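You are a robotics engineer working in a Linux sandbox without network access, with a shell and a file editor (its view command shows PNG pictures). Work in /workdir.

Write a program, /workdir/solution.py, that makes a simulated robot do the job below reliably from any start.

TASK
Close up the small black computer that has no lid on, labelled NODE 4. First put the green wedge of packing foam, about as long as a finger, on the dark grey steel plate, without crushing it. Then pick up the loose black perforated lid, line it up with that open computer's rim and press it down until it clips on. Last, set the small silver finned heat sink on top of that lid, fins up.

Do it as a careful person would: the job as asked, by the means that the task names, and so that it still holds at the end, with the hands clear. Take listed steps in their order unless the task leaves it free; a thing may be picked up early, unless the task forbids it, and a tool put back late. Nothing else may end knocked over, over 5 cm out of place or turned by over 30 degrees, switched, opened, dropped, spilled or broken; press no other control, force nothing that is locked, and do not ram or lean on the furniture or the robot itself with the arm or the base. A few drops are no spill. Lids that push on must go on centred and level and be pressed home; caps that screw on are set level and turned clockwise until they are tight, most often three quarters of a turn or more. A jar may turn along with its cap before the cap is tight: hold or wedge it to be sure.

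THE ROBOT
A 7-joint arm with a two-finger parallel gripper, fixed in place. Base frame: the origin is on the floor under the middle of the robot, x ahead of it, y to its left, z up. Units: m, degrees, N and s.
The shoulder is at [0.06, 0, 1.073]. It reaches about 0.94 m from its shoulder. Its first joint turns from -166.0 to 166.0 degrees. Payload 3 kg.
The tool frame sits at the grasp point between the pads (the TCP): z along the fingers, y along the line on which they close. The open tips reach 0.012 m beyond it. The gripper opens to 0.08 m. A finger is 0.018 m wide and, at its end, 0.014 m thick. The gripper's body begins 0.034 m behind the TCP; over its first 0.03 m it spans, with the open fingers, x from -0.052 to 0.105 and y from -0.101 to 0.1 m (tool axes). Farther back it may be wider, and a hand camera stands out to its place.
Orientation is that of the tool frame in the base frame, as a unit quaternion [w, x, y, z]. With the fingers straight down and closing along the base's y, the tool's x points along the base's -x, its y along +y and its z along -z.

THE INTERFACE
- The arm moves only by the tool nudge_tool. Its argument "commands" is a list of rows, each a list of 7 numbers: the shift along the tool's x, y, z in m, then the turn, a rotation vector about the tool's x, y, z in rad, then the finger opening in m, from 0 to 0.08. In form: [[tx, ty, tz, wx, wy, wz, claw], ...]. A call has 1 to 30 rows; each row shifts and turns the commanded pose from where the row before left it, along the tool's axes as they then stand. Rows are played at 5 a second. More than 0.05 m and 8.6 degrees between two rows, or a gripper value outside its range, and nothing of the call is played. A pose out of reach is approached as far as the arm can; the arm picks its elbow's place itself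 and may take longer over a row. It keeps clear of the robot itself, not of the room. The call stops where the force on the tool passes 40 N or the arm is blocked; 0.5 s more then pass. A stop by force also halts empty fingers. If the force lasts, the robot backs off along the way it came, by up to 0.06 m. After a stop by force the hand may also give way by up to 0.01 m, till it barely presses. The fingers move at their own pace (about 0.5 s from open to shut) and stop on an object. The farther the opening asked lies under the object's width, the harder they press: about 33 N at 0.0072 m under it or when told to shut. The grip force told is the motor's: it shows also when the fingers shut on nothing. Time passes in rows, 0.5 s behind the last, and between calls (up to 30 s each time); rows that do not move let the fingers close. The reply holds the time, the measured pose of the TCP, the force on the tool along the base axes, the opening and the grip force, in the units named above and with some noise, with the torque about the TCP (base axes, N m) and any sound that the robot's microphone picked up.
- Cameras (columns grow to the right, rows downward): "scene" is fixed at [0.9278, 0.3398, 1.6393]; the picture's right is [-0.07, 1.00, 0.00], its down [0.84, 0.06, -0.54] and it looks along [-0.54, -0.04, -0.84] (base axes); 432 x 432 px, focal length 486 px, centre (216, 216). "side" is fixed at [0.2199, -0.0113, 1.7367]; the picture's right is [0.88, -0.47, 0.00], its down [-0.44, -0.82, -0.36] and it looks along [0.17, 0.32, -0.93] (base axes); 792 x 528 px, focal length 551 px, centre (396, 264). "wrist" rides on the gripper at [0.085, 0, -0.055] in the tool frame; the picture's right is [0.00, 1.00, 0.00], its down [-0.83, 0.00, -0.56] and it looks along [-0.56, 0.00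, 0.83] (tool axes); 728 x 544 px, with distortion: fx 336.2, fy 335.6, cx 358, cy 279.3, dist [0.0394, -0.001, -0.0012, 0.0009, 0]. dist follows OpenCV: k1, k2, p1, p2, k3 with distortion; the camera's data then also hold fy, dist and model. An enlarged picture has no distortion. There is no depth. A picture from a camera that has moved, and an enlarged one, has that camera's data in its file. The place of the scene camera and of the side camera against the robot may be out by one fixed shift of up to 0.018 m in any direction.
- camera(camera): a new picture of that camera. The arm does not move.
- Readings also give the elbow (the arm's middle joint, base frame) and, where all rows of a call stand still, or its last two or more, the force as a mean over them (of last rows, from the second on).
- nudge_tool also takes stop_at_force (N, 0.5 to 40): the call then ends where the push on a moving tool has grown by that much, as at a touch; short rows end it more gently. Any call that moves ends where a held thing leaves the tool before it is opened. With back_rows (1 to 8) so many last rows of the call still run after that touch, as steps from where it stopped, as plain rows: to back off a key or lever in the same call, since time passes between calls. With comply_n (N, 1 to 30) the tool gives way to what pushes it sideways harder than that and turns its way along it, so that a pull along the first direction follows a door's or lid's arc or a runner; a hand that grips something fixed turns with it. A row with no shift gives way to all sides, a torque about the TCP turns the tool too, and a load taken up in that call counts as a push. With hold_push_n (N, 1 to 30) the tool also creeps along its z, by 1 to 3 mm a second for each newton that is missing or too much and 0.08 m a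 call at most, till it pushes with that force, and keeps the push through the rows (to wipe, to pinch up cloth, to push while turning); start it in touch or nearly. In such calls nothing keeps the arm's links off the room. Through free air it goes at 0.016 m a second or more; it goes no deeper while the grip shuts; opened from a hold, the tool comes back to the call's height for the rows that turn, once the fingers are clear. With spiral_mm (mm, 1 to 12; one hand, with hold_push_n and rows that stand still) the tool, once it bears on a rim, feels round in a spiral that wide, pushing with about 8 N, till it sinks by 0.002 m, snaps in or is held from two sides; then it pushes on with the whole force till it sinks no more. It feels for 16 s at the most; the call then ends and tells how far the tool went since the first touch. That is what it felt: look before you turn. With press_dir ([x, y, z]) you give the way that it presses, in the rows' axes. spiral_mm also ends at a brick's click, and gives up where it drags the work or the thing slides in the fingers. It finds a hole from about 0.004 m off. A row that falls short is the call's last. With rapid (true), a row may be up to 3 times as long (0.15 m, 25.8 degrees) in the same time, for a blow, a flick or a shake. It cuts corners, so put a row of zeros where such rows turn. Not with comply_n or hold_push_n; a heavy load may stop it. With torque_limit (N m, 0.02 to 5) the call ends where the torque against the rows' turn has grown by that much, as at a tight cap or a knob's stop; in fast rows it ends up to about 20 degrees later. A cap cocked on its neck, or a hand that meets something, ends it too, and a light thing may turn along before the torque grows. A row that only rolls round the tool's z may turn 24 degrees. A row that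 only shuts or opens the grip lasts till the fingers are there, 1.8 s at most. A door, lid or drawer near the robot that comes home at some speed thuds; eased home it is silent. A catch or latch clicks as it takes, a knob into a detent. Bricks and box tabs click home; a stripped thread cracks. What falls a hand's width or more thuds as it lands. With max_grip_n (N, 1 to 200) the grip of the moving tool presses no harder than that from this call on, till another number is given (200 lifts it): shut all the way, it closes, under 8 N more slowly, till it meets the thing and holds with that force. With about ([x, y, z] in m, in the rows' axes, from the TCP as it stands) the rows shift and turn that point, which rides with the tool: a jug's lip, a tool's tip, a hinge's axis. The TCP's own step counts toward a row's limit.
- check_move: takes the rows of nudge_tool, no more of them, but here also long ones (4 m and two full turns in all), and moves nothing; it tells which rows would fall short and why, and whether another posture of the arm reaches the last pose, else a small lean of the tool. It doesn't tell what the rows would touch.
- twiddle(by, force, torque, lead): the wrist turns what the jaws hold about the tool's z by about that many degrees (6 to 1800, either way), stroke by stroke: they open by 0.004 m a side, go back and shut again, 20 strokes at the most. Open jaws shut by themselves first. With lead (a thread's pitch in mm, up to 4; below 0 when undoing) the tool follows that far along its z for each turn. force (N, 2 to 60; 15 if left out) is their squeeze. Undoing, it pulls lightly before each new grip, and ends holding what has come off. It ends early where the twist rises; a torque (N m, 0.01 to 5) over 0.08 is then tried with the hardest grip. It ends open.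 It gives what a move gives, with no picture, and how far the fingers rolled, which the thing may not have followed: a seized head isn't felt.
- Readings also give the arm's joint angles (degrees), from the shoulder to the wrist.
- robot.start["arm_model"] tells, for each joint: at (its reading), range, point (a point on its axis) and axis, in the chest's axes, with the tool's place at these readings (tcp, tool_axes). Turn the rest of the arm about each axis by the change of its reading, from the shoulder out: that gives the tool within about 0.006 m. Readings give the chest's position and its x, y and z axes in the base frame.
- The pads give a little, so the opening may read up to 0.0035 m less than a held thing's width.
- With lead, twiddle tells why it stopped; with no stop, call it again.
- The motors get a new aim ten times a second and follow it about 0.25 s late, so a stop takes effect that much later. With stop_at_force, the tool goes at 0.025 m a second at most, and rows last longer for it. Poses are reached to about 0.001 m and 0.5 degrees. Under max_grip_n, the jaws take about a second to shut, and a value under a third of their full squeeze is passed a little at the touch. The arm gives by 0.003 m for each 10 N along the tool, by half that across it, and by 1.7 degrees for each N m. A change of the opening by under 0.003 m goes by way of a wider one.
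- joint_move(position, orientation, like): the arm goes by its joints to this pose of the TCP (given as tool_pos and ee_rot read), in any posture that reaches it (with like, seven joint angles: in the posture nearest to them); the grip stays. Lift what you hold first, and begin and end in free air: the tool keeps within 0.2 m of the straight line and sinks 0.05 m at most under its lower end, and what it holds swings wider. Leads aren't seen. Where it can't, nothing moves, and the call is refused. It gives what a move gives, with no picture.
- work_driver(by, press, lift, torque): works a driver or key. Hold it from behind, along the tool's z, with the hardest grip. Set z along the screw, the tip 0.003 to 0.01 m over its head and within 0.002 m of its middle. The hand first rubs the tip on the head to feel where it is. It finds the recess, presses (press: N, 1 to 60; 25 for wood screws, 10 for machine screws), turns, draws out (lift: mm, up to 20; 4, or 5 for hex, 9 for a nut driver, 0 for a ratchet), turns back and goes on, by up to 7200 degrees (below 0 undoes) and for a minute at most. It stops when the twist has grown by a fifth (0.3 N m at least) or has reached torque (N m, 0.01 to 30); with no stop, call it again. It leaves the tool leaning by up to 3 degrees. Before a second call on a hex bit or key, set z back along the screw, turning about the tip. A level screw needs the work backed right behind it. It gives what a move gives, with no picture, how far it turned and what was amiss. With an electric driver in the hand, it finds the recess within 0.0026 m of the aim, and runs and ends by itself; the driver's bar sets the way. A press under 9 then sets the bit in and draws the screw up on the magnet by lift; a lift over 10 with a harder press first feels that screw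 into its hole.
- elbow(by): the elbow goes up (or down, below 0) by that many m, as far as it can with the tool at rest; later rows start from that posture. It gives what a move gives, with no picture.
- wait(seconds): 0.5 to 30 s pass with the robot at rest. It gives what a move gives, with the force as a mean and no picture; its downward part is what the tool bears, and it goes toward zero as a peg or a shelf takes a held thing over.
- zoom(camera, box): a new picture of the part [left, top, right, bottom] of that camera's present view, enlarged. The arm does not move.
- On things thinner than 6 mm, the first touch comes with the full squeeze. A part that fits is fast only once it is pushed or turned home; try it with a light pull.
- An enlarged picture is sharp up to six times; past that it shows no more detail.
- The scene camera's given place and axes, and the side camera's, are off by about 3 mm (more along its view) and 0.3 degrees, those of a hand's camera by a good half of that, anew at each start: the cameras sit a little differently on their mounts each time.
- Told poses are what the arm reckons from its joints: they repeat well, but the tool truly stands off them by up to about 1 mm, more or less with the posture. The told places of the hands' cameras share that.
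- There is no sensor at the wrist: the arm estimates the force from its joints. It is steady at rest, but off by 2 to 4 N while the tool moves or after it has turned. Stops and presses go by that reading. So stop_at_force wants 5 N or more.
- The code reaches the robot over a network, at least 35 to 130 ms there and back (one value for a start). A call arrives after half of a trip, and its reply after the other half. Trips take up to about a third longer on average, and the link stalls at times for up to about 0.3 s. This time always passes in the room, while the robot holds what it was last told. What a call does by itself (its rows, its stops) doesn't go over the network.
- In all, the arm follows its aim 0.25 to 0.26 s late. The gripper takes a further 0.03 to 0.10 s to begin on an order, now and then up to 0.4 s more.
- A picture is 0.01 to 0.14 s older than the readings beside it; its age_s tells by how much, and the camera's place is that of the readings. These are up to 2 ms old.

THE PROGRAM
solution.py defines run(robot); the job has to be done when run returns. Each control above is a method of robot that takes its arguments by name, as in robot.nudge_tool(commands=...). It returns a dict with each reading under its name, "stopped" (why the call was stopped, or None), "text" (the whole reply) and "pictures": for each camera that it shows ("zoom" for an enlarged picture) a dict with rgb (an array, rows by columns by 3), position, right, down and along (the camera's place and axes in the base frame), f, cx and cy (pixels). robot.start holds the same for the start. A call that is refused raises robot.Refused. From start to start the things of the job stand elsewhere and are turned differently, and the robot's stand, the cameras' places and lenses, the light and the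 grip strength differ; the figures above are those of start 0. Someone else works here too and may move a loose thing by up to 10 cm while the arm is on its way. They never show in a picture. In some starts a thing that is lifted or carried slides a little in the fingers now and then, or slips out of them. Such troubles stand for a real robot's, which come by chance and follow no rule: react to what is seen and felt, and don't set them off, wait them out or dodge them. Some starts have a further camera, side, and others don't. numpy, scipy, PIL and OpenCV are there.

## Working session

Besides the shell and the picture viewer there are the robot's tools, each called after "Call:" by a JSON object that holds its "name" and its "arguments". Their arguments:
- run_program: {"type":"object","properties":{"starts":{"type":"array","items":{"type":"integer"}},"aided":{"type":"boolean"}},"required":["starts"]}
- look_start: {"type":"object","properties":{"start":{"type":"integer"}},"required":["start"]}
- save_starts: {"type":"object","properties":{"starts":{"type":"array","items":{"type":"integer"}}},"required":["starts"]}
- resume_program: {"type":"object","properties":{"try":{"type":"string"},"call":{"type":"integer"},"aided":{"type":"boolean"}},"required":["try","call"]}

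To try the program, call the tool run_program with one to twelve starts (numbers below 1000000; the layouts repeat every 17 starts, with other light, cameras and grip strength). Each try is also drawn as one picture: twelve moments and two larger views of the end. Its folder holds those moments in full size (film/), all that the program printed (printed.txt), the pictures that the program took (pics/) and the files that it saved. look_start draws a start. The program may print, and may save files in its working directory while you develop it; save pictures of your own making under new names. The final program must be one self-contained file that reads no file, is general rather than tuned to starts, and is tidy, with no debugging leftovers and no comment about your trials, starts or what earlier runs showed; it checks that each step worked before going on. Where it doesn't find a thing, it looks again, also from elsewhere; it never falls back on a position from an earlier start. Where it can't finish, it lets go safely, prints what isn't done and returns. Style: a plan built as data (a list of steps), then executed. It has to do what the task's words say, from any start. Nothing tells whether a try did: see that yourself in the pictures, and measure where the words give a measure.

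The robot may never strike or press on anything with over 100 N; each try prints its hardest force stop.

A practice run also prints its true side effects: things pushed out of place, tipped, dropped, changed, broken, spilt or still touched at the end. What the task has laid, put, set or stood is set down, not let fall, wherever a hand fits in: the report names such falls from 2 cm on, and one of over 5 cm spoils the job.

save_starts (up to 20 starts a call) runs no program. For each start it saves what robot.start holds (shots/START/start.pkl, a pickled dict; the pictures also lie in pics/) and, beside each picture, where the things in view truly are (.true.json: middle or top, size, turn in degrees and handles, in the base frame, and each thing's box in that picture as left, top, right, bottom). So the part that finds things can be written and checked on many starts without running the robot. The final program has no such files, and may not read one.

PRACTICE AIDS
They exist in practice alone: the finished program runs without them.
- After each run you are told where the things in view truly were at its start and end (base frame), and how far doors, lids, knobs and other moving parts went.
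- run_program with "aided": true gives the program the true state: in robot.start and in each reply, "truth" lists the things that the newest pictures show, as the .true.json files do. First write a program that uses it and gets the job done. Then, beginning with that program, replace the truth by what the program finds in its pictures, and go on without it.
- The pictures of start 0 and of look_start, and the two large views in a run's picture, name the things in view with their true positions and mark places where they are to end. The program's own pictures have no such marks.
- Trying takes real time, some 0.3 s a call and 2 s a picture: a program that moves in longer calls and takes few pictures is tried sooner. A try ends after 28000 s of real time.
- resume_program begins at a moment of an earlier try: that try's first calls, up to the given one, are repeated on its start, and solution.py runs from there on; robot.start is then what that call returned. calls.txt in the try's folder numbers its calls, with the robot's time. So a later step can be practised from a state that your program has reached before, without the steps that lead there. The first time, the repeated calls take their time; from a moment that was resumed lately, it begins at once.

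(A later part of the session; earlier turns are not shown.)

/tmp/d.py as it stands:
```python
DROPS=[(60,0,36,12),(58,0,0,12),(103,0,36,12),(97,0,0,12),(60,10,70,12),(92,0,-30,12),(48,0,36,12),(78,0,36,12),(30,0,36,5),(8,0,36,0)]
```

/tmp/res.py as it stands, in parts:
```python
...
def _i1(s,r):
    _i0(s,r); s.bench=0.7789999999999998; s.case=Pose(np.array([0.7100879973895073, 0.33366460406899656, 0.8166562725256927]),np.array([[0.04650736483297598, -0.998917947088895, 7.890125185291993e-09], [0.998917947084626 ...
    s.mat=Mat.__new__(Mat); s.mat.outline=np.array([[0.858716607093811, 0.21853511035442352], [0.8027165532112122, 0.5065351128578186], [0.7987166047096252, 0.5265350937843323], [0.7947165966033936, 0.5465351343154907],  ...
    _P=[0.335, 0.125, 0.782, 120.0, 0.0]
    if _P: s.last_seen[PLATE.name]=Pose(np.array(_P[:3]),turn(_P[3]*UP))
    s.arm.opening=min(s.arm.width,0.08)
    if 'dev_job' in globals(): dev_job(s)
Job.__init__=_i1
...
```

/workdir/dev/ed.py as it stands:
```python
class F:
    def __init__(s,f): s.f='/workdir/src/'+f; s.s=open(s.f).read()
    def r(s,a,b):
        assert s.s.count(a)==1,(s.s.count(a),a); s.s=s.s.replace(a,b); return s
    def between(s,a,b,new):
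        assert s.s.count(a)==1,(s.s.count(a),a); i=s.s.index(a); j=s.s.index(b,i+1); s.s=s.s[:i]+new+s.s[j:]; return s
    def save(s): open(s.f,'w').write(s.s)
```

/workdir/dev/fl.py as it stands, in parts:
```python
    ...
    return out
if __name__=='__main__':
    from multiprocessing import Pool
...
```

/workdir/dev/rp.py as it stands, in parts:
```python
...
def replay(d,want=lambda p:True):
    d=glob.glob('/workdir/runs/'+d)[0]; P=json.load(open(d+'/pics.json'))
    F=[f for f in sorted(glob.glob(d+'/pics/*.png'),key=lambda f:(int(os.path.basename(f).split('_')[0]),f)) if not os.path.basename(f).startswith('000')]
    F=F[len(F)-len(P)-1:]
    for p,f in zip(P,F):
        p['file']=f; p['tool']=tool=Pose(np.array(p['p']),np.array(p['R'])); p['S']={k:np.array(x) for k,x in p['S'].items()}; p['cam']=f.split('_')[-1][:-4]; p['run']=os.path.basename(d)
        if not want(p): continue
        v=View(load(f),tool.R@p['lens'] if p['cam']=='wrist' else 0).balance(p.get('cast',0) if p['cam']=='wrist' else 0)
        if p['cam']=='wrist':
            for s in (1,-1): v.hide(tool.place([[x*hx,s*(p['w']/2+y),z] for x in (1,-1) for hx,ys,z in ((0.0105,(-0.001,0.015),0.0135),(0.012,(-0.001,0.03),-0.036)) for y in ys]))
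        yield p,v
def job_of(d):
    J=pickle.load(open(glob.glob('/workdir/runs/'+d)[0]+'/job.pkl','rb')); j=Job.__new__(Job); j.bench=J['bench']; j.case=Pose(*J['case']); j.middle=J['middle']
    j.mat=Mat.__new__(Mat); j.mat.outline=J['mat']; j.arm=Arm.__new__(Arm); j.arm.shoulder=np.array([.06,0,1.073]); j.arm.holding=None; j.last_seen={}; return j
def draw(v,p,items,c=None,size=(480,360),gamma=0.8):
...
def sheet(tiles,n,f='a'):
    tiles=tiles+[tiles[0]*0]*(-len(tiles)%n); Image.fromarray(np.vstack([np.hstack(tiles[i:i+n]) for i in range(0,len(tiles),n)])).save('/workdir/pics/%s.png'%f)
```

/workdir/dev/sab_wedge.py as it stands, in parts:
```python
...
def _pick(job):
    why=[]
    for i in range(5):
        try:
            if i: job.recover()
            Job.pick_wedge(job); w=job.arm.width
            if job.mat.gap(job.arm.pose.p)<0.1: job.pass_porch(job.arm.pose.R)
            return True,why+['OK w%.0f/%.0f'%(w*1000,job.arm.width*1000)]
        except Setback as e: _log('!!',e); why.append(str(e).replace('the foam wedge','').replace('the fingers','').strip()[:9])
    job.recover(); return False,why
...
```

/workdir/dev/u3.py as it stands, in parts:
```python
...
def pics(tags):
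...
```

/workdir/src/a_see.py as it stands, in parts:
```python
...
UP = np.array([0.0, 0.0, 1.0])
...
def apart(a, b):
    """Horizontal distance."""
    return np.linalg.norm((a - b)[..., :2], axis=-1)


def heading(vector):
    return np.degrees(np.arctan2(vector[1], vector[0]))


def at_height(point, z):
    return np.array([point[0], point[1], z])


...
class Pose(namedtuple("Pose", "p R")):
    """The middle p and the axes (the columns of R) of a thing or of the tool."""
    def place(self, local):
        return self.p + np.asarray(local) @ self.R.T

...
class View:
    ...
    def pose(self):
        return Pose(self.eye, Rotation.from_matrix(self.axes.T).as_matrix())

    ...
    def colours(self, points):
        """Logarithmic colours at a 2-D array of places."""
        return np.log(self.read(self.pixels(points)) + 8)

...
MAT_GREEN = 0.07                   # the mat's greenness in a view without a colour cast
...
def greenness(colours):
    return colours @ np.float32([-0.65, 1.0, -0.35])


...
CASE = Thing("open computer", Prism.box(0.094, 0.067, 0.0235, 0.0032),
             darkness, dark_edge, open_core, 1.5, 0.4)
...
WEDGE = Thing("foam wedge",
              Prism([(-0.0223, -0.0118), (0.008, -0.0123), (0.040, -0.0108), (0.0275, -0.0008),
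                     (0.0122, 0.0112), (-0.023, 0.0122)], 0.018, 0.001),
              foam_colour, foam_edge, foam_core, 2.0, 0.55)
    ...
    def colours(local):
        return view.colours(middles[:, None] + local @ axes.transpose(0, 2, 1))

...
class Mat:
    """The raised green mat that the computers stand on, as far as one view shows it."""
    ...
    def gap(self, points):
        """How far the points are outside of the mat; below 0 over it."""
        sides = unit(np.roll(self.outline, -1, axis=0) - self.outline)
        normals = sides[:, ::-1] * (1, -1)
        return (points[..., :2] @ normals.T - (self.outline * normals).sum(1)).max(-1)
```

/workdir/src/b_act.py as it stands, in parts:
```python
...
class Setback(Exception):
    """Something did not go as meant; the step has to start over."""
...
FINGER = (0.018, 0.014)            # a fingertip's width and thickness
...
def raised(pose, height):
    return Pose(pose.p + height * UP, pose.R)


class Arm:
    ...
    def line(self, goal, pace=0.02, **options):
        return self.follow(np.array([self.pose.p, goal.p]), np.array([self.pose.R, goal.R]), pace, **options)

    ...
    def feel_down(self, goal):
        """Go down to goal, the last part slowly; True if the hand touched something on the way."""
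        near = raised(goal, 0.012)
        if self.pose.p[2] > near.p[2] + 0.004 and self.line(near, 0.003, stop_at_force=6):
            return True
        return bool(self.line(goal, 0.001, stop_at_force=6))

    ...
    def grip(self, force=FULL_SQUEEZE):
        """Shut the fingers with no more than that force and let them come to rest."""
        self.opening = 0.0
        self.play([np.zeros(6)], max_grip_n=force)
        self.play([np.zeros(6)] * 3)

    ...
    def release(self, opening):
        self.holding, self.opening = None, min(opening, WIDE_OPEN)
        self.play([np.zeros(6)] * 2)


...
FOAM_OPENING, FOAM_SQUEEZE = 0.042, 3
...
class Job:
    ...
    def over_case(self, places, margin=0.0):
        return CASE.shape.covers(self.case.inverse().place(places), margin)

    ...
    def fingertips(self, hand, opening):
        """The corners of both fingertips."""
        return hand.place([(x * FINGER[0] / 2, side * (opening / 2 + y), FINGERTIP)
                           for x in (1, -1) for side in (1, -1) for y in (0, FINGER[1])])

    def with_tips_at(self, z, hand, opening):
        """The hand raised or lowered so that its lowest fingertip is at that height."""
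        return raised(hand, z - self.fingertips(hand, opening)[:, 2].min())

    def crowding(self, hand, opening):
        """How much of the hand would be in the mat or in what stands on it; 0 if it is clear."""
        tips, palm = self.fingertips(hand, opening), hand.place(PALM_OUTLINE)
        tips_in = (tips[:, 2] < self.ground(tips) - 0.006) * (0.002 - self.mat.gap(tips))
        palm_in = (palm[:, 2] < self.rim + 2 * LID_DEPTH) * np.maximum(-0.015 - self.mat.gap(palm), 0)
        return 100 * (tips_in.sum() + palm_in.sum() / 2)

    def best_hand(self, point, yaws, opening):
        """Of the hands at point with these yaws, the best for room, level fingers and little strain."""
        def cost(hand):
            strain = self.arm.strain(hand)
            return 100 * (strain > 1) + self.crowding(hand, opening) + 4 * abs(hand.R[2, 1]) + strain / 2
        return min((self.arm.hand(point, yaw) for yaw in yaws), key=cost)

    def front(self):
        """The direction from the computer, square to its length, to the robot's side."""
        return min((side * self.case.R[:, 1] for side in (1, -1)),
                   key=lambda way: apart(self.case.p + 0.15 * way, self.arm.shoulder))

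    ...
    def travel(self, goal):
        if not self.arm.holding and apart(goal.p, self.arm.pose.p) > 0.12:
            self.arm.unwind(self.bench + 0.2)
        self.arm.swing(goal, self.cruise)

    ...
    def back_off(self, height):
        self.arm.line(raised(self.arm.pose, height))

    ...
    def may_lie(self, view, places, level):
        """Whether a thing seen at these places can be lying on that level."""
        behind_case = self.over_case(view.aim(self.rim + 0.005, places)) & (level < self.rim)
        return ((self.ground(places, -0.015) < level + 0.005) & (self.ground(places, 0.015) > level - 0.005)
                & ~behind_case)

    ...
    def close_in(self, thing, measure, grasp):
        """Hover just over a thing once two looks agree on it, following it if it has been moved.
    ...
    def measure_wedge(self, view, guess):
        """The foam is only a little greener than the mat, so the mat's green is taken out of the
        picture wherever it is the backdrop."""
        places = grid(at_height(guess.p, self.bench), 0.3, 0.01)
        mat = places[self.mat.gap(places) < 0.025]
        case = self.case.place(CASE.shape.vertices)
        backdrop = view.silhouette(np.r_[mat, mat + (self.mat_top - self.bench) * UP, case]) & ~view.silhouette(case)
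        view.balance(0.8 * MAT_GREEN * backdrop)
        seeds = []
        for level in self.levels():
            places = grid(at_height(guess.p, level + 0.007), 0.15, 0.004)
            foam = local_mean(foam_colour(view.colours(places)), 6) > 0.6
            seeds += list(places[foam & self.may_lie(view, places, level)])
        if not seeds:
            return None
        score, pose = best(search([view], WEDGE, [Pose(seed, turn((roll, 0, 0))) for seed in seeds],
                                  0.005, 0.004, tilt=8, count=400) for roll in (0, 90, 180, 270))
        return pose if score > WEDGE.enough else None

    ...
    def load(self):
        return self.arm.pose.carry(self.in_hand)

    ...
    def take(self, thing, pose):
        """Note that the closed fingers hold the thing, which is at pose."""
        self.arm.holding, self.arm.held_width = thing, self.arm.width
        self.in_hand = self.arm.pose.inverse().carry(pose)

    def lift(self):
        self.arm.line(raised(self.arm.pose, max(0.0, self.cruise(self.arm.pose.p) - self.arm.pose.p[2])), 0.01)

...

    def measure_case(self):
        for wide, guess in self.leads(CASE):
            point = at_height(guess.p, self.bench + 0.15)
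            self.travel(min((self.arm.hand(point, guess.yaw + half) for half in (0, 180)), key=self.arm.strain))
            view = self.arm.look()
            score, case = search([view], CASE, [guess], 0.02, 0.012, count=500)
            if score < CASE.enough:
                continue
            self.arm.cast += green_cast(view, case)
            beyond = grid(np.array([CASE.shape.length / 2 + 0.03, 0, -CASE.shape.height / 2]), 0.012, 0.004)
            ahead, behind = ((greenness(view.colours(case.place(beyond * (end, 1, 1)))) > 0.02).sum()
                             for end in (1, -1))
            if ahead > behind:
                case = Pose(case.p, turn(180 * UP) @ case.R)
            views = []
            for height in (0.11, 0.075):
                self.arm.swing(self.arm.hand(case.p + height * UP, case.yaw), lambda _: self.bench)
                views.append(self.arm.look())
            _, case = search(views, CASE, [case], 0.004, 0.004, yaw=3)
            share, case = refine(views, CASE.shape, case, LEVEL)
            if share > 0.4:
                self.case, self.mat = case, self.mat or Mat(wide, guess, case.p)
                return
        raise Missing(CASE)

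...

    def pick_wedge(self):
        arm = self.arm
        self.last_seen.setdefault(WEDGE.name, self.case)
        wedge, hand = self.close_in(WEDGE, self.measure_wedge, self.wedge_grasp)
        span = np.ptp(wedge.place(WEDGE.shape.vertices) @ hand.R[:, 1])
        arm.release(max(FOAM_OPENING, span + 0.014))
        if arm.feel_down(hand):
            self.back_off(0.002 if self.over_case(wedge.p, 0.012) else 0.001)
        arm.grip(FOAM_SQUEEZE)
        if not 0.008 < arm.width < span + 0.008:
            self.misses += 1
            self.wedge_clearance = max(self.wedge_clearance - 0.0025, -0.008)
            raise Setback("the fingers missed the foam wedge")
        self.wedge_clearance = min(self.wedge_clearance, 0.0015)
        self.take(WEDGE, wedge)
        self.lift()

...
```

Call:
{"name": "resume_program", "arguments": {"try": "047_start414", "call": 13, "aided": true}}

```text
start 414: the program ran to its end; ended at 372 s after 228 calls; force stops 1, the hardest at 40 N; side effects: foam wedge was dropped, not set down; foam wedge was let fall 5 cm into its place; picture: runs/048_start414/film.png
truly, at the start (base frame, m): foam wedge middle [0.696, 0.34, 0.835], turned -91.0 degrees; steel plate middle [0.335, 0.125, 0.782], turned 120.0 degrees; studded computer middle [0.71, 0.333, 0.817], turned 87.0 degrees; heat sink middle [0.584, 0.537, 0.785], turned -51.0 degrees; black computer lid middle [0.43, 0.3, 0.782], turned -90.0 degrees; torn card scrap middle [0.758, 0.096, 0.783], its own corners [[0.752, 0.134, 0.783], [0.721, 0.09, 0.791], [0.769, 0.061, 0.786], [0.798, 0.104, 0.784]], 100% lying open; node 4 power button middle [0.689, 0.286, 0.82], slid to -0.0 (shut 0.0, open 0.001)
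truly, at the end (base frame, m): foam wedge middle [0.603, 0.334, 0.789], turned 90.0 degrees; steel plate middle [0.335, 0.125, 0.782], turned 120.0 degrees; studded computer middle [0.71, 0.333, 0.817], turned 87.0 degrees; heat sink middle [0.584, 0.537, 0.785], turned -51.0 degrees; black computer lid middle [0.43, 0.3, 0.782], turned -90.0 degrees; router power plug middle [0.672, 0.41, 0.813], turned -92.0 degrees; adapter lead plug middle [0.751, 0.297, 0.813], turned 87.0 degrees; mini router middle [0.711, 0.427, 0.817], turned -92.0 degrees
truly, parts that move: node 4 power button slides from 0 (shut) to 1 (open) mm: -0 at the start, -0 to -0 on the way, -0 at the end; node 2 cooling fan turns from 0 (shut) to 360 (open) degrees: -0 at the start, -0 to -0 on the way, -0 at the end; router reset button slides from 0 (shut) to 1 (open) mm: -0 at the start, -0 to -0 on the way, -0 at the end; node 3 power button slides from 0 (shut) to 1 (open) mm: -0 at the start, -0 to -0 on the way, -0 at the end
#12 (x10 y60 z0.814 a37 t0) missed does not  does not  OK w20/20  
#83 (x11 y65 z0.814 a4 t0) lost thei lost thei lost thei OK w19/19  
#138 (x-5 y107 z0.789 a37 t0) does not  does not  does not  does not  does not   (x-5 y107 z0.789 a37 t0)
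Done: the wedge is on the plate, the lid is clipped on and the heat sink stands on it.
clock 366.3 calls 223 bench 0.7790 lens [-0.5886  0.484  -0.5797]
```

```bash
cd /workdir && dev/lg 048_start414 | grep -v -e '^search' | sed 's/ F \[[^]]*\]//' | awk '/#18 /{f=1} f{print; n++} n>32{exit}' | cut -c1-150; echo ...;  dev/lg 048_start414 | grep -v -e '^search' | sed 's/ F \[[^]]*\]//' | awk '/#88 /{f=1} /#152 /{exit} f{print}' | grep -e 'W=' -e measure -e '!!' -e max_grip | cut -c1-150
```

```text
 #18 39.3 3 [0.6504,0.3361,0.9165] w 0.0799 0.1 
measure_wedge -> ([0.6465 0.3406 0.8121] yaw 123.3 tilt 12.7)
 #20 44.7 20 [0.646,0.3467,0.8535] w 0.0799 0.1 
measure_wedge -> ([0.6462 0.3389 0.8164] yaw 123.5 tilt 9.1)
 #22 46.4 2 [0.6458,0.3446,0.8536] w 0.0799 0.0 
 #23 47.3 2 [0.6458,0.3447,0.8537] w 0.0799 0.0 
 #24 49.9 10 S6 [0.646,0.3451,0.8271] w 0.0799 0.0 
 #25 53.4 14 S6 [0.6458,0.3456,0.8172] w 0.0799 0.0 TOUCH 
 #26 54.4 2 [0.6457,0.3455,0.8183] w 0.0799 0.0 
 #27 59.9 1 {'max_grip_n': 3} [0.6457,0.3456,0.8183] w 0.0 22.4 W=[0.585,0.347,0.789,-3.0,0.0]
 #28 61.1 3 [0.6457,0.3456,0.8183] w 0.0 22.6 
!! the fingers missed the foam wedge
== recover
 #29 62.3 2 [0.6457,0.3456,0.8183] w 0.0149 0.0 
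 #30 64.1 6 [0.6462,0.3453,0.8622] w 0.0149 0.0 
 #31 68.7 20 [0.6456,0.3393,0.9174] w 0.0799 0.1 
measure_wedge -> ([0.5889 0.346 0.7872] yaw -150.3 tilt 2.3)
 #33 74.7 21 [0.5798,0.3464,0.8264] w 0.0799 0.0 
measure_wedge -> ([0.6462 0.3798 0.7859] yaw -60.7 tilt 19.6)
 #35 77.2 6 [0.6477,0.3775,0.8339] w 0.0799 0.1 
measure_wedge -> ([0.5941 0.3435 0.7848] yaw -149.4 tilt 4.0)
 #37 79.7 6 [0.5844,0.3447,0.8265] w 0.0799 0.1 
measure_wedge -> ([0.6401 0.3084 0.7895] yaw 97.4 tilt 23.1)
 #39 82.0 5 [0.6329,0.3129,0.8358] w 0.0799 0.1 
measure_wedge -> ([0.5943 0.3456 0.7872] yaw -150.5 tilt 10.4)
 #41 84.3 5 [0.5845,0.3461,0.8313] w 0.0799 0.0 
measure_wedge -> ([0.6529 0.3882 0.7816] yaw -107.1 tilt 20.0)
 #43 86.7 6 [0.6499,0.3831,0.8347] w 0.0799 0.2 
measure_wedge -> ([0.5977 0.3406 0.7818] yaw -143.7 tilt 80.9)
!! the foam wedge does not stay where it was seen
== recover
 #45 88.5 2 [0.6499,0.383,0.8348] w 0.0799 0.0 
 #46 89.9 4 [0.6496,0.3833,0.8617] w 0.0799 0.0 
...
```

```bash
cd /workdir && dev/lg 048_start414 | grep -v -e '^search' | sed 's/ F \[[^]]*\]//' | awk '/#89 /{f=1} /#15[2-9] /{exit} f{print}' | grep -e 'W=' -e measure -e '!!' -e max_grip | cut -c1-150; cat > /tmp/t.py <<'E'
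from rp import *
T=[]; r='048_start414'; j=job_of(r)
for p,v in replay(r,lambda p:p['n'] in (21,34,36,38,92,146,147,148,149,150,151) and p['cam']=='wrist'):
    L=p['S']['W']; q=j.measure_wedge(v,Pose(L[:3],np.eye(3)))
    T.append(draw(v,p,[(WEDGE,q)],size=(420,314)))
sheet(T[:8],4)
E
cd dev && python3 - < /tmp/t.py
```

```text
measure_wedge -> ([0.6525 0.3539 0.8161] yaw -90.5 tilt 15.6)
measure_wedge -> ([0.6488 0.352 0.8185] yaw -88.8 tilt 80.4)
 #97 167.9 1 {'max_grip_n': 3} [0.6459,0.3481,0.8171] w 0.0628 2.1 W=[0.647,0.352,0.814,56.0,0.0]
 #99 170.6 6 [0.6455,0.3481,0.8471] w 0.0486 0.0 LEFT W=[0.647,0.352,0.814,55.0,0.0]
!! the fingers lost their hold on the foam wedge
!! Setback('the fingers lost their hold on the foam wedge')
!! the fingers lost their hold on the foam wedge
measure_wedge -> ([0.6528 0.3539 0.8187] yaw -90.4 tilt 9.0)
measure_wedge -> ([0.6536 0.356 0.8149] yaw -88.6 tilt 7.7)
 #117 198.0 1 {'max_grip_n': 3} [0.6466,0.3514,0.8174] w 0.0616 0.7 ); the commanded pose is now the measured one W=[0.647,0.355,0.814,53.0,0.0]
 #118 199.9 3 [0.6477,0.3517,0.8175] w 0.0455 0.2 LEFT W=[0.626,0.35,0.814,2.0,1.0]
 #119 201.7 6 [0.6475,0.3517,0.8658] w 0.0187 0.0 W=[0.607,0.338,0.799,-46.0,43.0]
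!! the fingers lost their hold on the foam wedge
measure_wedge -> ([0.6086 0.3327 0.7925] yaw 162.0 tilt 12.6)
measure_wedge -> ([0.6119 0.3297 0.7963] yaw 154.5 tilt 3.1)
 #135 231.6 1 {'max_grip_n': 3} [0.6039,0.335,0.7934] w 0.0196 1.4 W=[0.603,0.34,0.789,-36.0,0.0]
 #136 232.8 3 [0.604,0.335,0.7935] w 0.0196 1.2 W=[0.603,0.341,0.789,-36.0,0.0]
 #137 234.9 8 [0.6032,0.3347,0.8615] w 0.0194 1.7 W=[0.603,0.34,0.857,-36.0,0.0]
 #138 236.5 5 [0.5158,0.3428,0.8246] w 0.0194 0.7 W=[0.516,0.348,0.82,-36.0,0.0]
 #139 240.9 19 [0.6072,0.3389,0.8621] w 0.0194 1.7 W=[0.603,0.334,0.858,89.0,0.0]
 #140 241.9 2 [0.6075,0.3383,0.8502] w 0.0194 1.8 W=[0.603,0.334,0.846,90.0,0.0]
 #141 243.3 3 [0.6074,0.3383,0.8502] w 0.0355 0.1 W=[0.603,0.334,0.789,90.0,0.0]
measure_wedge -> ([0.6041 0.3437 0.7851] yaw -57.0 tilt 12.4)
measure_wedge -> ([0.6568 0.3784 0.7775] yaw -77.8 tilt 18.6)
measure_wedge -> ([0.6069 0.3387 0.7846] yaw -57.2 tilt 11.2)
measure_wedge -> ([0.6497 0.3701 0.7819] yaw -93.8 tilt 21.4)
```

View /workdir/pics/a.png

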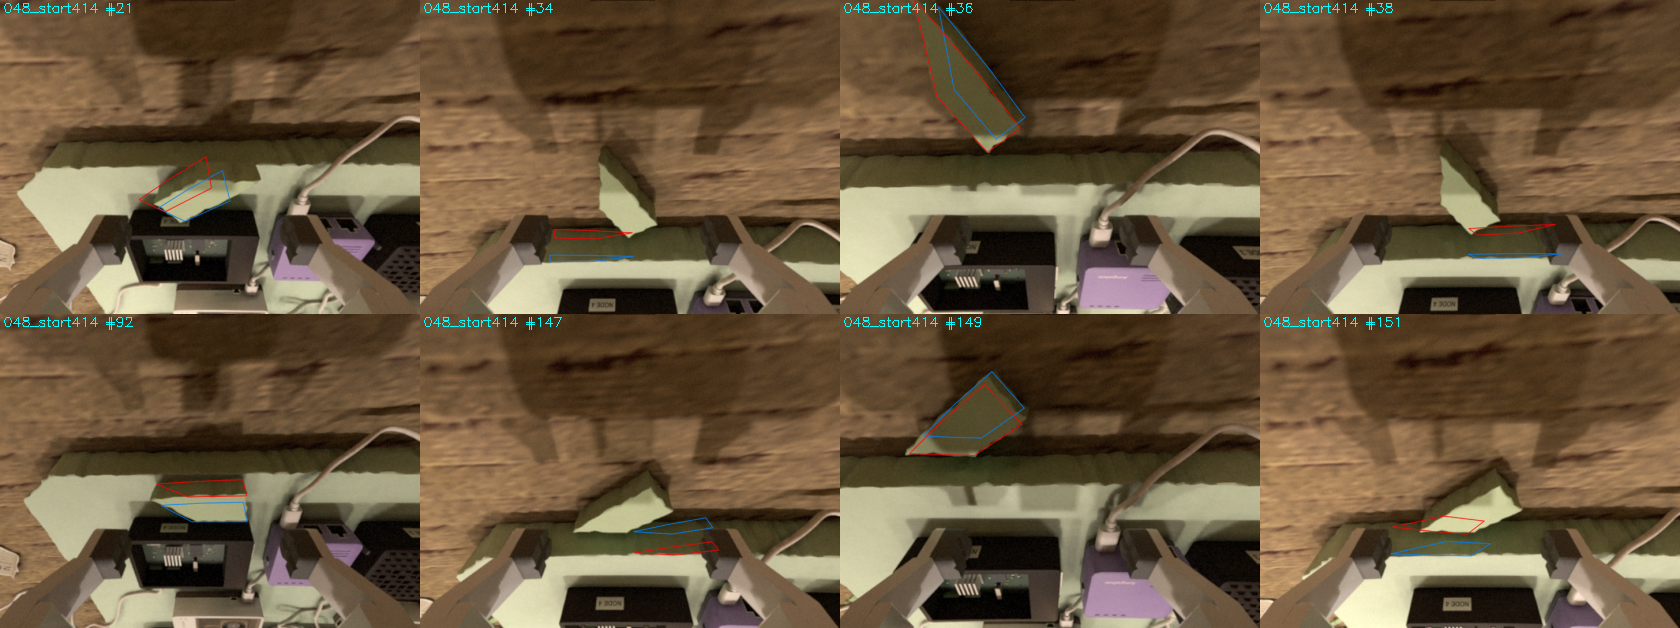

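```bash
cd /workdir/dev && cat > /tmp/t.py <<'E'
from rp import *
import warnings; warnings.simplefilter('ignore')
o=[]
for d in sorted(glob.glob('/workdir/runs/04[3-7]_*')+glob.glob('/workdir/runs/034_*')):
    r=os.path.basename(d); j=job_of(r)
    PV=list(replay(r,lambda p:p['cam']=='wrist' and p['n']<20 and p['tag'][-1:]==['measure_case']))
    P=json.load(open(d+'/pics.json')); c=[p for p in P if p.get('case')]
    if c: j.case=Pose(*map(np.array,c[0]['case']))
    way=j.front(); e=[]
    for p,v in PV[-2:]:
        reach=np.arange(0.04,0.16,0.002)
        places=j.case.place([(x,0,-CASE.shape.height/2) for x in np.linspace(-.04,.04,9)])[:,None]+reach[:,None]*way
        g=np.nanmedian(greenness(v.colours(places)),axis=0)
        e.append(reach[np.argmax(np.cumsum(np.nan_to_num(g-MAT_GREEN/2)))]*1000)
    hull=[y for y in np.arange(0.04,0.14,0.001) if j.mat.gap(j.case.p+y*way)>0][0]*1000
    o.append('%s %.0f|%.0f,%.0f'%(r[-3:],hull,*e))
print('  '.join(o)); print(np.round(g,2))
E
python3 - < /tmp/t.py
```

```text
Traceback (most recent call last):
  File "<stdin>", line 5, in <module>
  File "/workdir/dev/rp.py", line 18, in job_of
    J=pickle.load(open(glob.glob('/workdir/runs/'+d)[0]+'/job.pkl','rb')); j=Job.__new__(Job); j.bench=J['bench']; j.case=Pose(*J['case']); j.middle=J['middle']
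                  ~~~~^^^^^^^^^^^^^^^^^^^^^^^^^^^^^^^^^^^^^^^^^^^^^^^^^^
FileNotFoundError: [Errno 2] No such file or directory: '/workdir/runs/034_start101/job.pkl'
```

```bash
cd /workdir/dev && sed -i "s|+glob.glob('/workdir/runs/034_\*')||" /tmp/t.py && python3 - < /tmp/t.py
```

```text
Traceback (most recent call last):
  File "<stdin>", line 16, in <module>
TypeError: not enough arguments for format string
```

```bash
cd /workdir/dev && sed -i "s|p\['tag'\]\[-1:\]==\['measure_case'\]|'measure_case' in p['tag']|; s|p\['n'\]<20|p['n']<40|; s|%(r\[-3:\],hull,\*e)|%(r[-3:],hull,*(e+[0,0])[:2])|" /tmp/t.py && python3 - < /tmp/t.py
```

```text
201 79|74,74  202 102|74,74  203 74|74,74  204 77|74,74  205 91|74,74  206 77|74,74  207 74|74,74  208 76|74,74  209 77|74,74  210 77|74,74  211 75|74,74  212 77|74,74  212 78|74,74  213 93|74,74  214 88|74,74  215 77|74,74  216 77|74,74  217 77|74,74  229 77|74,74  301 79|74,74  302 86|74,74  303 80|74,74  304 77|74,74  305 81|74,74  212 78|74,74  213 91|74,74  230 75|76,74  246 97|74,74  401 77|74,74  402 77|74,74  403 77|74,74  404 96|74,74  405 79|74,74  406 77|74,74  411 77|76,74  412 77|74,74  413 81|74,74  414 84|74,74  415 77|74,74  416 91|74,74
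[ 0.01  0.07  0.06  0.06  0.06  0.07  0.07  0.07  0.07  0.07  0.07  0.07  0.07  0.07  0.07  0.07  0.07  0.05 -0.   -0.05 -0.06 -0.06 -0.05 -0.06 -0.06 -0.06 -0.06 -0.06 -0.05 -0.06 -0.06 -0.06 -0.06
 -0.06 -0.06 -0.07 -0.06 -0.05 -0.05 -0.05 -0.05 -0.04 -0.05 -0.05 -0.06 -0.06 -0.06 -0.06 -0.07 -0.06 -0.06 -0.05 -0.06 -0.06 -0.05 -0.06 -0.05 -0.05 -0.06 -0.06]
```

```bash
cd /workdir/dev && cat > /tmp/e.py <<'E'
from ed import F
F('a_see.py').r('''    def gap(self, points):''','''    def trim(self, view, case, way):
        """Cut it back to the edge that a close view shows that way from the open computer."""
        foot = case.place(np.linspace(-1, 1, 9)[:, None] * (0.04, 0, 0) - UP * CASE.shape.height / 2)
        distances = np.arange(0.04, 0.2, 0.002)
        green = greenness(view.colours(foot[:, None] + np.outer(distances, way))) - MAT_GREEN / 2
        edge = distances[np.median(np.nan_to_num(green, nan=0.001), axis=0).cumsum().argmax()] + 0.002
        beyond = np.maximum((self.outline - case.p[:2]) @ way[:2] - edge, 0)
        self.outline = cv2.convexHull(np.float32(self.outline - np.outer(beyond, way[:2])))[:, 0]

    def gap(self, points):''').save()
f=F('b_act.py')
f.r('''                self.case, self.mat = case, self.mat or Mat(wide, guess, case.p)
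''','''                self.case = case
                if self.mat is None:
                    self.mat = Mat(wide, guess, case.p)
                    self.mat.trim(views[0], case, self.front())
''')
f.save()
E
python3 - < /tmp/e.py; cat >> rp.py <<'E'
def job_trim(r):
    j=job_of(r); d='/workdir/runs/'+r; P=json.load(open(d+'/pics.json')); j.case=Pose(*map(np.array,[p for p in P if p.get('case')][0]['case'])); way=j.front()
    b=np.maximum((j.mat.outline-j.case.p[:2])@way[:2]-0.076,0); j.mat.outline=cv2.convexHull(np.float32(j.mat.outline-np.outer(b,way[:2])))[:,0]; return j
E
cat > mw.py <<'E'
from rp import *
import rp,warnings; warnings.simplefilter('ignore')
def one(r):
    j=job_trim(r); out=[]; seen={}; c0=None
    for p,v in replay(r,lambda p:p['cam']=='wrist' and 'pick_wedge' in p['tag']):
        W=p['S']['W']; C=p['S']['C']; c0=C if c0 is None else c0
        if apart(C[:3],c0[:3])>0.004: continue
        key=(tuple(np.round(W[:3]*200)),round(p['tool'].yaw/20),round(p['tool'].p[2]*40))
        if key in seen: continue
        seen[key]=1; sc=[]; b0=rp.best
        def b(e): x=b0(e); sc.append(x[0]); return x
        rp.best=b; q=j.measure_wedge(v,Pose(p['tool'].p,np.eye(3))); rp.best=b0
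        out.append((r,p['n'],(W[:3]-j.case.p)@j.front()*1000,W[2],W[4],sc[-1] if sc else 0,1000*apart(q.place((0.006,0,0)),W[:3]) if q else -1,1000*(q.p[2]-W[2]) if q else 0))
    return out
if __name__=='__main__':
    from multiprocessing import Pool
    runs=[os.path.basename(d) for a in sys.argv[1:] for d in sorted(glob.glob('/workdir/runs/'+a))]
    with Pool(2) as P: R=sum(P.map(one,runs),[])
    good=[x for x in R if 0<=x[6]<12]
    print(len(good),'of',len(R),'good; score pct',np.percentile([x[5] for x in good],[0,10,50]).round(2),'err',np.percentile([x[6] for x in good],[50,90]).round(1))
    for x in R:
        if x not in good: print('%s #%d y%.0f z%.3f t%.0f score %.2f err %.0f dz %.0f'%x)
E
time OMP_NUM_THREADS=1 python3 mw.py '047*' '048*'
```

```text
48 of 53 good; score pct [0.64 0.72 0.91] err [6.2 7.7]
047_start411 #35 y8 z0.830 t37 score 0.81 err 25 dz 19
047_start411 #68 y47 z0.830 t31 score 0.61 err 35 dz -20
047_start412 #36 y61 z0.814 t0 score 0.80 err 25 dz 16
048_start414 #34 y126 z0.789 t0 score 0.76 err 58 dz 5
048_start414 #147 y107 z0.789 t0 score 0.66 err 63 dz -12
real	0m24.350s
user	0m38.029s
sys	0m1.959s
```

```bash
cd /workdir/dev && cp ../src/b_act.py /tmp/b0.py && sed -i 's/q.place((0.006,0,0))/q.p/' mw.py && try() { cp /tmp/b0.py ../src/b_act.py; sed -i "$1" ../src/b_act.py; echo "--- $1"; OMP_NUM_THREADS=1 python3 mw.py '047*' '048*'; }; try 's/self.mat.gap(places) < 0.025/self.mat.gap(places) < 0.008/'; try 's/self.mat.gap(places) < 0.025/self.mat.gap(places) < 0.008/; s/places, -0.015) < level/places, 0.004) < level/; s/places, 0.015) > level/places, 0.008) > level/';  try 's/self.mat.gap(places) < 0.025/self.mat.gap(places) < 0.012/; s/places, -0.015) < level/places, 0.0) < level/; s/places, 0.015) > level/places, 0.012) > level/';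 cp /tmp/b0.py ../src/b_act.py
```

```text
--- s/self.mat.gap(places) < 0.025/self.mat.gap(places) < 0.008/
48 of 53 good; score pct [0.64 0.71 0.9 ] err [ 8.  10.6]
047_start411 #35 y8 z0.830 t37 score 0.81 err 19 dz 19
047_start416 #33 y59 z0.814 t0 score 0.74 err 19 dz 16
047_start416 #39 y59 z0.814 t0 score 0.65 err 23 dz 23
048_start414 #34 y126 z0.789 t0 score 0.68 err 54 dz 6
048_start414 #147 y107 z0.789 t0 score 0.72 err 64 dz -4
--- s/self.mat.gap(places) < 0.025/self.mat.gap(places) < 0.008/; s/places, -0.015) < level/places, 0.004) < level/; s/places, 0.015) > level/places, 0.008) > level/
51 of 53 good; score pct [0.61 0.7  0.9 ] err [7.5 9.4]
047_start411 #35 y8 z0.830 t37 score 0.81 err 19 dz 19
047_start415 #14 y15 z0.835 t13 score 0.83 err 21 dz 16
--- s/self.mat.gap(places) < 0.025/self.mat.gap(places) < 0.012/; s/places, -0.015) < level/places, 0.0) < level/; s/places, 0.015) > level/places, 0.012) > level/
48 of 53 good; score pct [0.59 0.75 0.92] err [ 7.8 10. ]
047_start411 #35 y8 z0.830 t37 score 0.81 err 19 dz 19
047_start411 #45 y9 z0.830 t39 score 0.82 err 16 dz 13
047_start411 #68 y47 z0.830 t31 score 0.76 err 13 dz 15
047_start416 #39 y59 z0.814 t0 score 0.67 err 27 dz 30
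048_start414 #21 y60 z0.814 t0 score 0.59 err 13 dz 4
```

```bash
cd /workdir/dev && sed -i 's/self.mat.gap(places) < 0.025/self.mat.gap(places) < 0.008/; s/places, -0.015) < level/places, 0.004) < level/; s/places, 0.015) > level/places, 0.008) > level/' ../src/b_act.py && cat > /tmp/e.py <<'E'
from ed import F
f=F('b_act.py')
f.between('    def wedge_grasp(self, wedge):','    def lay_wedge','''    def level_under(self, wedge):
        if self.over_case(wedge.p, 0.02) and wedge.p[2] > self.rim - 0.006:
            return self.rim
        return self.mat_top if wedge.p[2] > self.mat_top + 0.002 else self.bench

    def wedge_grasp(self, wedge):
        """Across the wedge's thick part. The fingers dip into the computer only where they cannot
        catch its wall between them."""
        hand = self.best_hand(wedge.p + 0.008 * UP, wedge.yaw + np.array([0, 180]), FOAM_OPENING)
        level, clearance = self.level_under(wedge), self.wedge_clearance
        if level < self.rim:
            clearance = -0.002
        elif not self.over_case(self.fingertips(hand, FOAM_OPENING - 2 * FINGER[1]), 0.0).all():
            clearance = max(clearance, 0.001)
        return self.with_tips_at(level + clearance, hand, FOAM_OPENING)

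    def pick_wedge(self):
        arm = self.arm
        self.last_seen.setdefault(WEDGE.name, self.case)
        wedge, hand = self.close_in(WEDGE, self.measure_wedge, self.wedge_grasp)
        on_case = self.level_under(wedge) == self.rim
        if not on_case and self.crowding(hand, FOAM_OPENING):
            self.draw_wedge_clear(wedge)
            raise Setback("the foam wedge lay where the fingers could not get round it")
        arm.release(FOAM_OPENING)
        if arm.feel_down(hand):
            self.back_off(0.002 if on_case else 0.001)
        arm.grip(FOAM_SQUEEZE)
        if not 0.008 < arm.width < 0.032:
            self.wedge_clearance = max(self.wedge_clearance - 0.0025, -0.008)
            raise Setback("the fingers missed the foam wedge")
        self.wedge_clearance = min(self.wedge_clearance, 0.0015)
        self.take(WEDGE, wedge)
        self.lift()

    def draw_wedge_clear(self, wedge):
        """Draw it toward the open bench with the fingertips pressed lightly on its top."""
        arm, way = self.arm, self.front()
        hand = arm.hand(at_height(wedge.p, max(arm.pose.p[2], self.rim + 0.02)), heading(-way))
        self.travel(hand)
        arm.release(0.0)
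        arm.feel_down(self.with_tips_at(self.level_under(wedge) + WEDGE.shape.height - 0.003, hand, 0.0))
        arm.line(Pose(arm.pose.p + (0.07 - self.mat.gap(wedge.p)) * way, hand.R), 0.004, stop_at_force=10)
        self.last_seen[WEDGE.name] = Pose(arm.pose.p, wedge.R)
        self.back_off(0.02)

''')
f.r("        return self.width > 0.4 * min(self.held_width, 0.025)\n","        return self.width > 0.5 * self.held_width\n")
f.r("        self.lid_misses = self.misses = 0\n","        self.lid_misses = 0\n")
f.save()
E
python3 - < /tmp/e.py; sed -i "s|    if 'dev_job' in globals()|    _w=s.front()[:2]; s.mat.outline=cv2.convexHull(np.float32(s.mat.outline-np.outer(np.maximum((s.mat.outline-s.case.p[:2])@_w-0.076,0),_w)))[:,0]\n    if 'dev_job' in globals()|" res.py; cd ..; python3 dev/res.py 047_start414 13 3 /tmp/d.py dev/sab_wedge.py
```

```text
1613 solution.py
```

Call:
{"name": "resume_program", "arguments": {"try": "047_start414", "call": 13, "aided": true}}

```text
start 414: the program ran to its end; ended at 325 s after 144 calls; force stops 0; side effects: foam wedge tipped; foam wedge was let fall 4 cm into its place; picture: runs/049_start414/film.png
truly, at the start (base frame, m): foam wedge middle [0.696, 0.34, 0.835], turned -91.0 degrees; steel plate middle [0.335, 0.125, 0.782], turned 120.0 degrees; studded computer middle [0.71, 0.333, 0.817], turned 87.0 degrees; heat sink middle [0.584, 0.537, 0.785], turned -51.0 degrees; black computer lid middle [0.43, 0.3, 0.782], turned -90.0 degrees; torn card scrap middle [0.758, 0.096, 0.783], its own corners [[0.752, 0.134, 0.783], [0.721, 0.09, 0.791], [0.769, 0.061, 0.786], [0.798, 0.104, 0.784]], 100% lying open; node 4 power button middle [0.689, 0.286, 0.82], slid to -0.0 (shut 0.0, open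 0.001)
truly, at the end (base frame, m): foam wedge middle [0.619, 0.333, 0.786], turned 83.0 degrees; steel plate middle [0.335, 0.125, 0.782], turned 120.0 degrees; studded computer middle [0.71, 0.333, 0.817], turned 87.0 degrees; heat sink middle [0.584, 0.537, 0.785], turned -51.0 degrees; black computer lid middle [0.43, 0.3, 0.782], turned -90.0 degrees; router power plug middle [0.672, 0.41, 0.813], turned -92.0 degrees; adapter lead plug middle [0.751, 0.296, 0.813], turned 87.0 degrees; mini router middle [0.711, 0.427, 0.817], turned -92.0 degrees
truly, parts that move: node 4 power button slides from 0 (shut) to 1 (open) mm: -0 at the start, -0 to -0 on the way, -0 at the end; router reset button slides from 0 (shut) to 1 (open) mm: -0 at the start, -0 to -0 on the way, -0 at the end; node 2 cooling fan turns from 0 (shut) to 360 (open) degrees: -0 at the start, -0 to -0 on the way, -0 at the end; node 3 power button slides from 0 (shut) to 1 (open) mm: -0 at the start, -0 to -0 on the way, -0 at the end
#12 (x8 y59 z0.814 a37 t0) lay where lay where lay where OK w19/19  
#69 (x-6 y64 z0.814 a1 t0) lay where lay where lay where lay where lay where  (x-5 y91 z0.786 a-4 t90)
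Done: the wedge is on the plate, the lid is clipped on and the heat sink stands on it.
clock 319.4 calls 139 bench 0.7790 lens [-0.5886  0.484  -0.5797]
```

```bash
cd /workdir && dev/lg 049_start414 | grep -v -e '^search' | awk '/#17 /{f=1} f{print}' | grep -e 'W=' -e measure -e 'S6' -e "force': 10" | cut -c1-170 | sed "s/{'stop_at_force': 10}/S10/" | awk '/^measure/{l=$0;next} {if(l)print l; l=""; print}'
```

```text
(no output)
```

```bash
cd /workdir && dev/lg 049_start414 | grep -v -e '^search' | awk '/#18 /{f=1} f{print}' | grep -e 'W=' -e measure -e '14 S6' -e "force': 10" | cut -c1-170 | sed "s/{'stop_at_force': 10}/S10/" | awk '/^measure/{l=$0;next} {if(l)print l; l=""; print}'
```

```text
measure_wedge -> ([0.6492 0.3391 0.8181] yaw 123.0 tilt 12.3)
 #26 58.5 14 S6 [0.6505,0.3393,0.8349] F [-0.6,0.2,0.7] w 0.0 3.5 TOUCH 
 #27 63.7 23 S10 [0.5644,0.3432,0.8353] F [0.2,0.2,-0.5] w 0.0 4.0 W=[0.592,0.344,0.789,-74.0,0.0]
measure_wedge -> ([0.5908 0.3364 0.7924] yaw 141.4 tilt 13.4)
 #39 94.0 13 S6 [0.5913,0.3364,0.807] F [-0.5,0.0,1.9] w 0.0 5.1 W=[0.592,0.344,0.787,-74.0,0.0]
 #40 96.2 8 S10 [0.5643,0.3382,0.8065] F [1.2,-0.9,1.9] w 0.0 5.7 W=[0.57,0.346,0.787,-74.0,0.0]
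 #41 97.4 3 [0.5644,0.3379,0.8258] F [0.7,0.0,-1.7] w 0.0 5.1 W=[0.57,0.346,0.789,-74.0,0.0]
measure_wedge -> ([0.5703 0.3374 0.788 ] yaw 139.1 tilt 6.1)
 #52 128.2 14 S6 [0.5697,0.3376,0.8076] F [1.2,1.0,1.2] w 0.0 5.5 W=[0.569,0.346,0.788,-74.0,0.0]
 #53 129.4 3 S10 [0.5633,0.3377,0.8069] F [1.1,-1.4,0.1] w 0.0 6.4 W=[0.564,0.347,0.787,-74.0,0.0]
 #54 130.6 3 [0.5633,0.3379,0.8262] F [-0.6,-3.1,-2.4] w 0.0 6.0 W=[0.564,0.347,0.789,-74.0,0.0]
measure_wedge -> ([0.5634 0.3392 0.7898] yaw 140.8 tilt 8.4)
 #66 160.3 1 {'max_grip_n': 3} [0.5635,0.3392,0.7933] F [-0.8,0.5,-2.4] w 0.0229 1.9 W=[0.563,0.346,0.789,-72.0,1.0]
 #67 161.9 3 [0.5636,0.3392,0.7935] F [-1.0,-0.1,-2.2] w 0.0193 2.5 W=[0.563,0.347,0.789,-72.0,1.0]
 #68 164.1 8 [0.5631,0.3391,0.8575] F [-0.7,-1.0,-2.2] w 0.0191 2.2 W=[0.563,0.346,0.853,-72.0,1.0]
 #69 165.3 3 [0.5202,0.3428,0.8278] F [0.1,1.1,-1.9] w 0.0191 2.3 W=[0.52,0.35,0.823,-72.0,1.0]
 #70 169.9 20 [0.6528,0.3359,0.8663] F [-5.7,5.7,-7.4] w 0.0191 1.9 W=[0.647,0.331,0.862,54.0,1.0]
 #71 170.9 2 [0.6517,0.3366,0.8547] F [-6.3,4.9,-6.4] w 0.0191 2.0 W=[0.646,0.331,0.85,54.0,1.0]
 #72 172.4 3 [0.6518,0.3366,0.8547] F [-6.8,4.9,-6.5] w 0.0349 0.0 W=[0.646,0.331,0.814,54.0,0.0]
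measure_wedge -> ([0.6516 0.3332 0.8165] yaw -91.5 tilt 1.1)
 #83 193.3 13 S6 [0.6517,0.3337,0.8326] F [-0.3,-0.8,1.9] w 0.0 22.6 W=[0.646,0.331,0.813,54.0,0.0]
 #84 198.4 23 S10 [0.5635,0.3376,0.8322] F [1.0,0.2,-0.8] w 0.0 22.6 W=[0.618,0.336,0.786,81.0,90.0]
measure_wedge -> ([0.6187 0.3399 0.794 ] yaw -100.5 tilt 86.0)
 #96 223.7 13 S6 [0.618,0.3405,0.8144] F [-0.6,0.0,0.3] w 0.0 5.2 TOUCH W=[0.618,0.336,0.785,81.0,90.0]
 #97 227.2 15 S10 [0.5637,0.3429,0.8141] F [2.1,-0.2,-0.7] w 0.0 6.3 W=[0.619,0.335,0.786,82.0,90.0]
measure_wedge -> ([0.6188 0.3398 0.7916] yaw -97.6 tilt 87.6)
 #109 253.1 14 S6 [0.6189,0.3401,0.8146] F [-1.0,-0.7,0.9] w 0.0 22.9 TOUCH W=[0.619,0.335,0.785,82.0,90.0]
 #110 256.7 15 S10 [0.5645,0.3429,0.8147] F [1.4,2.2,0.4] w 0.0 23.0 W=[0.619,0.334,0.786,83.0,90.0]
measure_wedge -> ([0.6187 0.3387 0.7917] yaw -96.3 tilt 86.7)
 #122 282.6 13 S6 [0.6181,0.3391,0.8128] F [0.3,0.7,-0.2] w 0.0 0.1 TOUCH W=[0.619,0.334,0.784,83.0,90.0]
 #123 286.2 15 S10 [0.5638,0.3419,0.8131] F [2.8,-1.5,0.3] w 0.0 0.1 W=[0.619,0.334,0.786,84.0,90.0]
measure_wedge -> ([0.6194 0.3368 0.7954] yaw -98.1 tilt 88.5)
 #135 312.1 14 S6 [0.6196,0.3371,0.8138] F [-0.3,-0.5,0.9] w 0.0 18.3 TOUCH W=[0.619,0.334,0.785,84.0,90.0]
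 #136 315.6 15 S10 [0.565,0.3396,0.8139] F [0.7,-0.3,-0.2] w 0.0 17.5 W=[0.619,0.333,0.786,83.0,90.0]
```

```bash
cd /workdir/dev && cat > /tmp/e.py <<'E'
from ed import F
f=F('b_act.py')
f.between('        arm.release(0.0)\n','        self.last_seen[WEDGE.name] = Pose(arm.pose.p, wedge.R)','''        arm.release(0.004)
        top = self.level_under(wedge) + (WEDGE.shape.width if wedge.tilt > 45 else WEDGE.shape.height)
        if arm.feel_down(self.with_tips_at(top - FOAM_DENT, hand, 0.004)):
            arm.line(raised(arm.pose, -FOAM_DENT), 0.001, stop_at_force=12)
        arm.line(Pose(arm.pose.p + (0.11 - self.mat.gap(wedge.p)) * way, hand.R), 0.004, stop_at_force=12)
''')
f.r("FOAM_OPENING, FOAM_SQUEEZE = 0.042, 3\n","FOAM_OPENING, FOAM_SQUEEZE, FOAM_DENT = 0.042, 3, 0.0035\n")
f.r("spoke = (height - 0.0035) * UP","spoke = (height - FOAM_DENT) * UP")
f.save()
E
python3 - < /tmp/e.py; cd ..; sed -i 's/for i in range(5):/for i in range(7):/' dev/sab_wedge.py; python3 dev/res.py 047_start414 13 3 /tmp/d.py dev/sab_wedge.py
```

```text
1615 solution.py
```

Call:
{"name": "resume_program", "arguments": {"try": "047_start414", "call": 13, "aided": true}}

```text
start 414: the program ran to its end; ended at 714 s after 311 calls; force stops 3, the hardest at 40 N; side effects: foam wedge tipped; foam wedge was dropped, not set down; foam wedge was let fall 6 cm into its place; picture: runs/050_start414/film.png
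truly, at the start (base frame, m): foam wedge middle [0.696, 0.34, 0.835], turned -91.0 degrees; steel plate middle [0.335, 0.125, 0.782], turned 120.0 degrees; studded computer middle [0.71, 0.333, 0.817], turned 87.0 degrees; heat sink middle [0.584, 0.537, 0.785], turned -51.0 degrees; black computer lid middle [0.43, 0.3, 0.782], turned -90.0 degrees; torn card scrap middle [0.758, 0.096, 0.783], its own corners [[0.752, 0.134, 0.783], [0.721, 0.09, 0.791], [0.769, 0.061, 0.786], [0.798, 0.104, 0.784]], 100% lying open; node 4 power button middle [0.689, 0.286, 0.82], slid to -0.0 (shut 0.0, open 0.001)
truly, at the end (base frame, m): foam wedge middle [0.574, 0.358, 0.786], turned -59.0 degrees; steel plate middle [0.335, 0.125, 0.782], turned 120.0 degrees; studded computer middle [0.71, 0.333, 0.817], turned 87.0 degrees; heat sink middle [0.584, 0.537, 0.785], turned -51.0 degrees; black computer lid middle [0.43, 0.3, 0.782], turned -90.0 degrees; router power plug middle [0.672, 0.41, 0.813], turned -92.0 degrees; mini router middle [0.711, 0.427, 0.817], turned -92.0 degrees; adapter lead plug middle [0.751, 0.296, 0.813], turned 87.0 degrees
truly, parts that move: node 4 power button slides from 0 (shut) to 1 (open) mm: -0 at the start, -0 to -0 on the way, -0 at the end; router reset button slides from 0 (shut) to 1 (open) mm: -0 at the start, -0 to -0 on the way, -0 at the end; node 2 cooling fan turns from 0 (shut) to 360 (open) degrees: -0 at the start, -0 to -0 on the way, -0 at the end; node 3 power button slides from 0 (shut) to 1 (open) mm: -0 at the start, -0 to -0 on the way, -0 at the end
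#12 (x8 y59 z0.814 a35 t0) lay where lay where lay where lay where lay where lay where OK w21/21  
#115 (x1 y63 z0.814 a33 t180) lay where lay where lay where lay where lay where OK w14/14  
#199 (x-1 y104 z0.786 a36 t90) lay where lay where lay where lay where lay where lay where lay where  (x18 y137 z0.786 a34 t90)
Done: the wedge is on the plate, the lid is clipped on and the heat sink stands on it.
clock 709.0 calls 306 bench 0.7790 lens [-0.5886  0.484  -0.5797]
```

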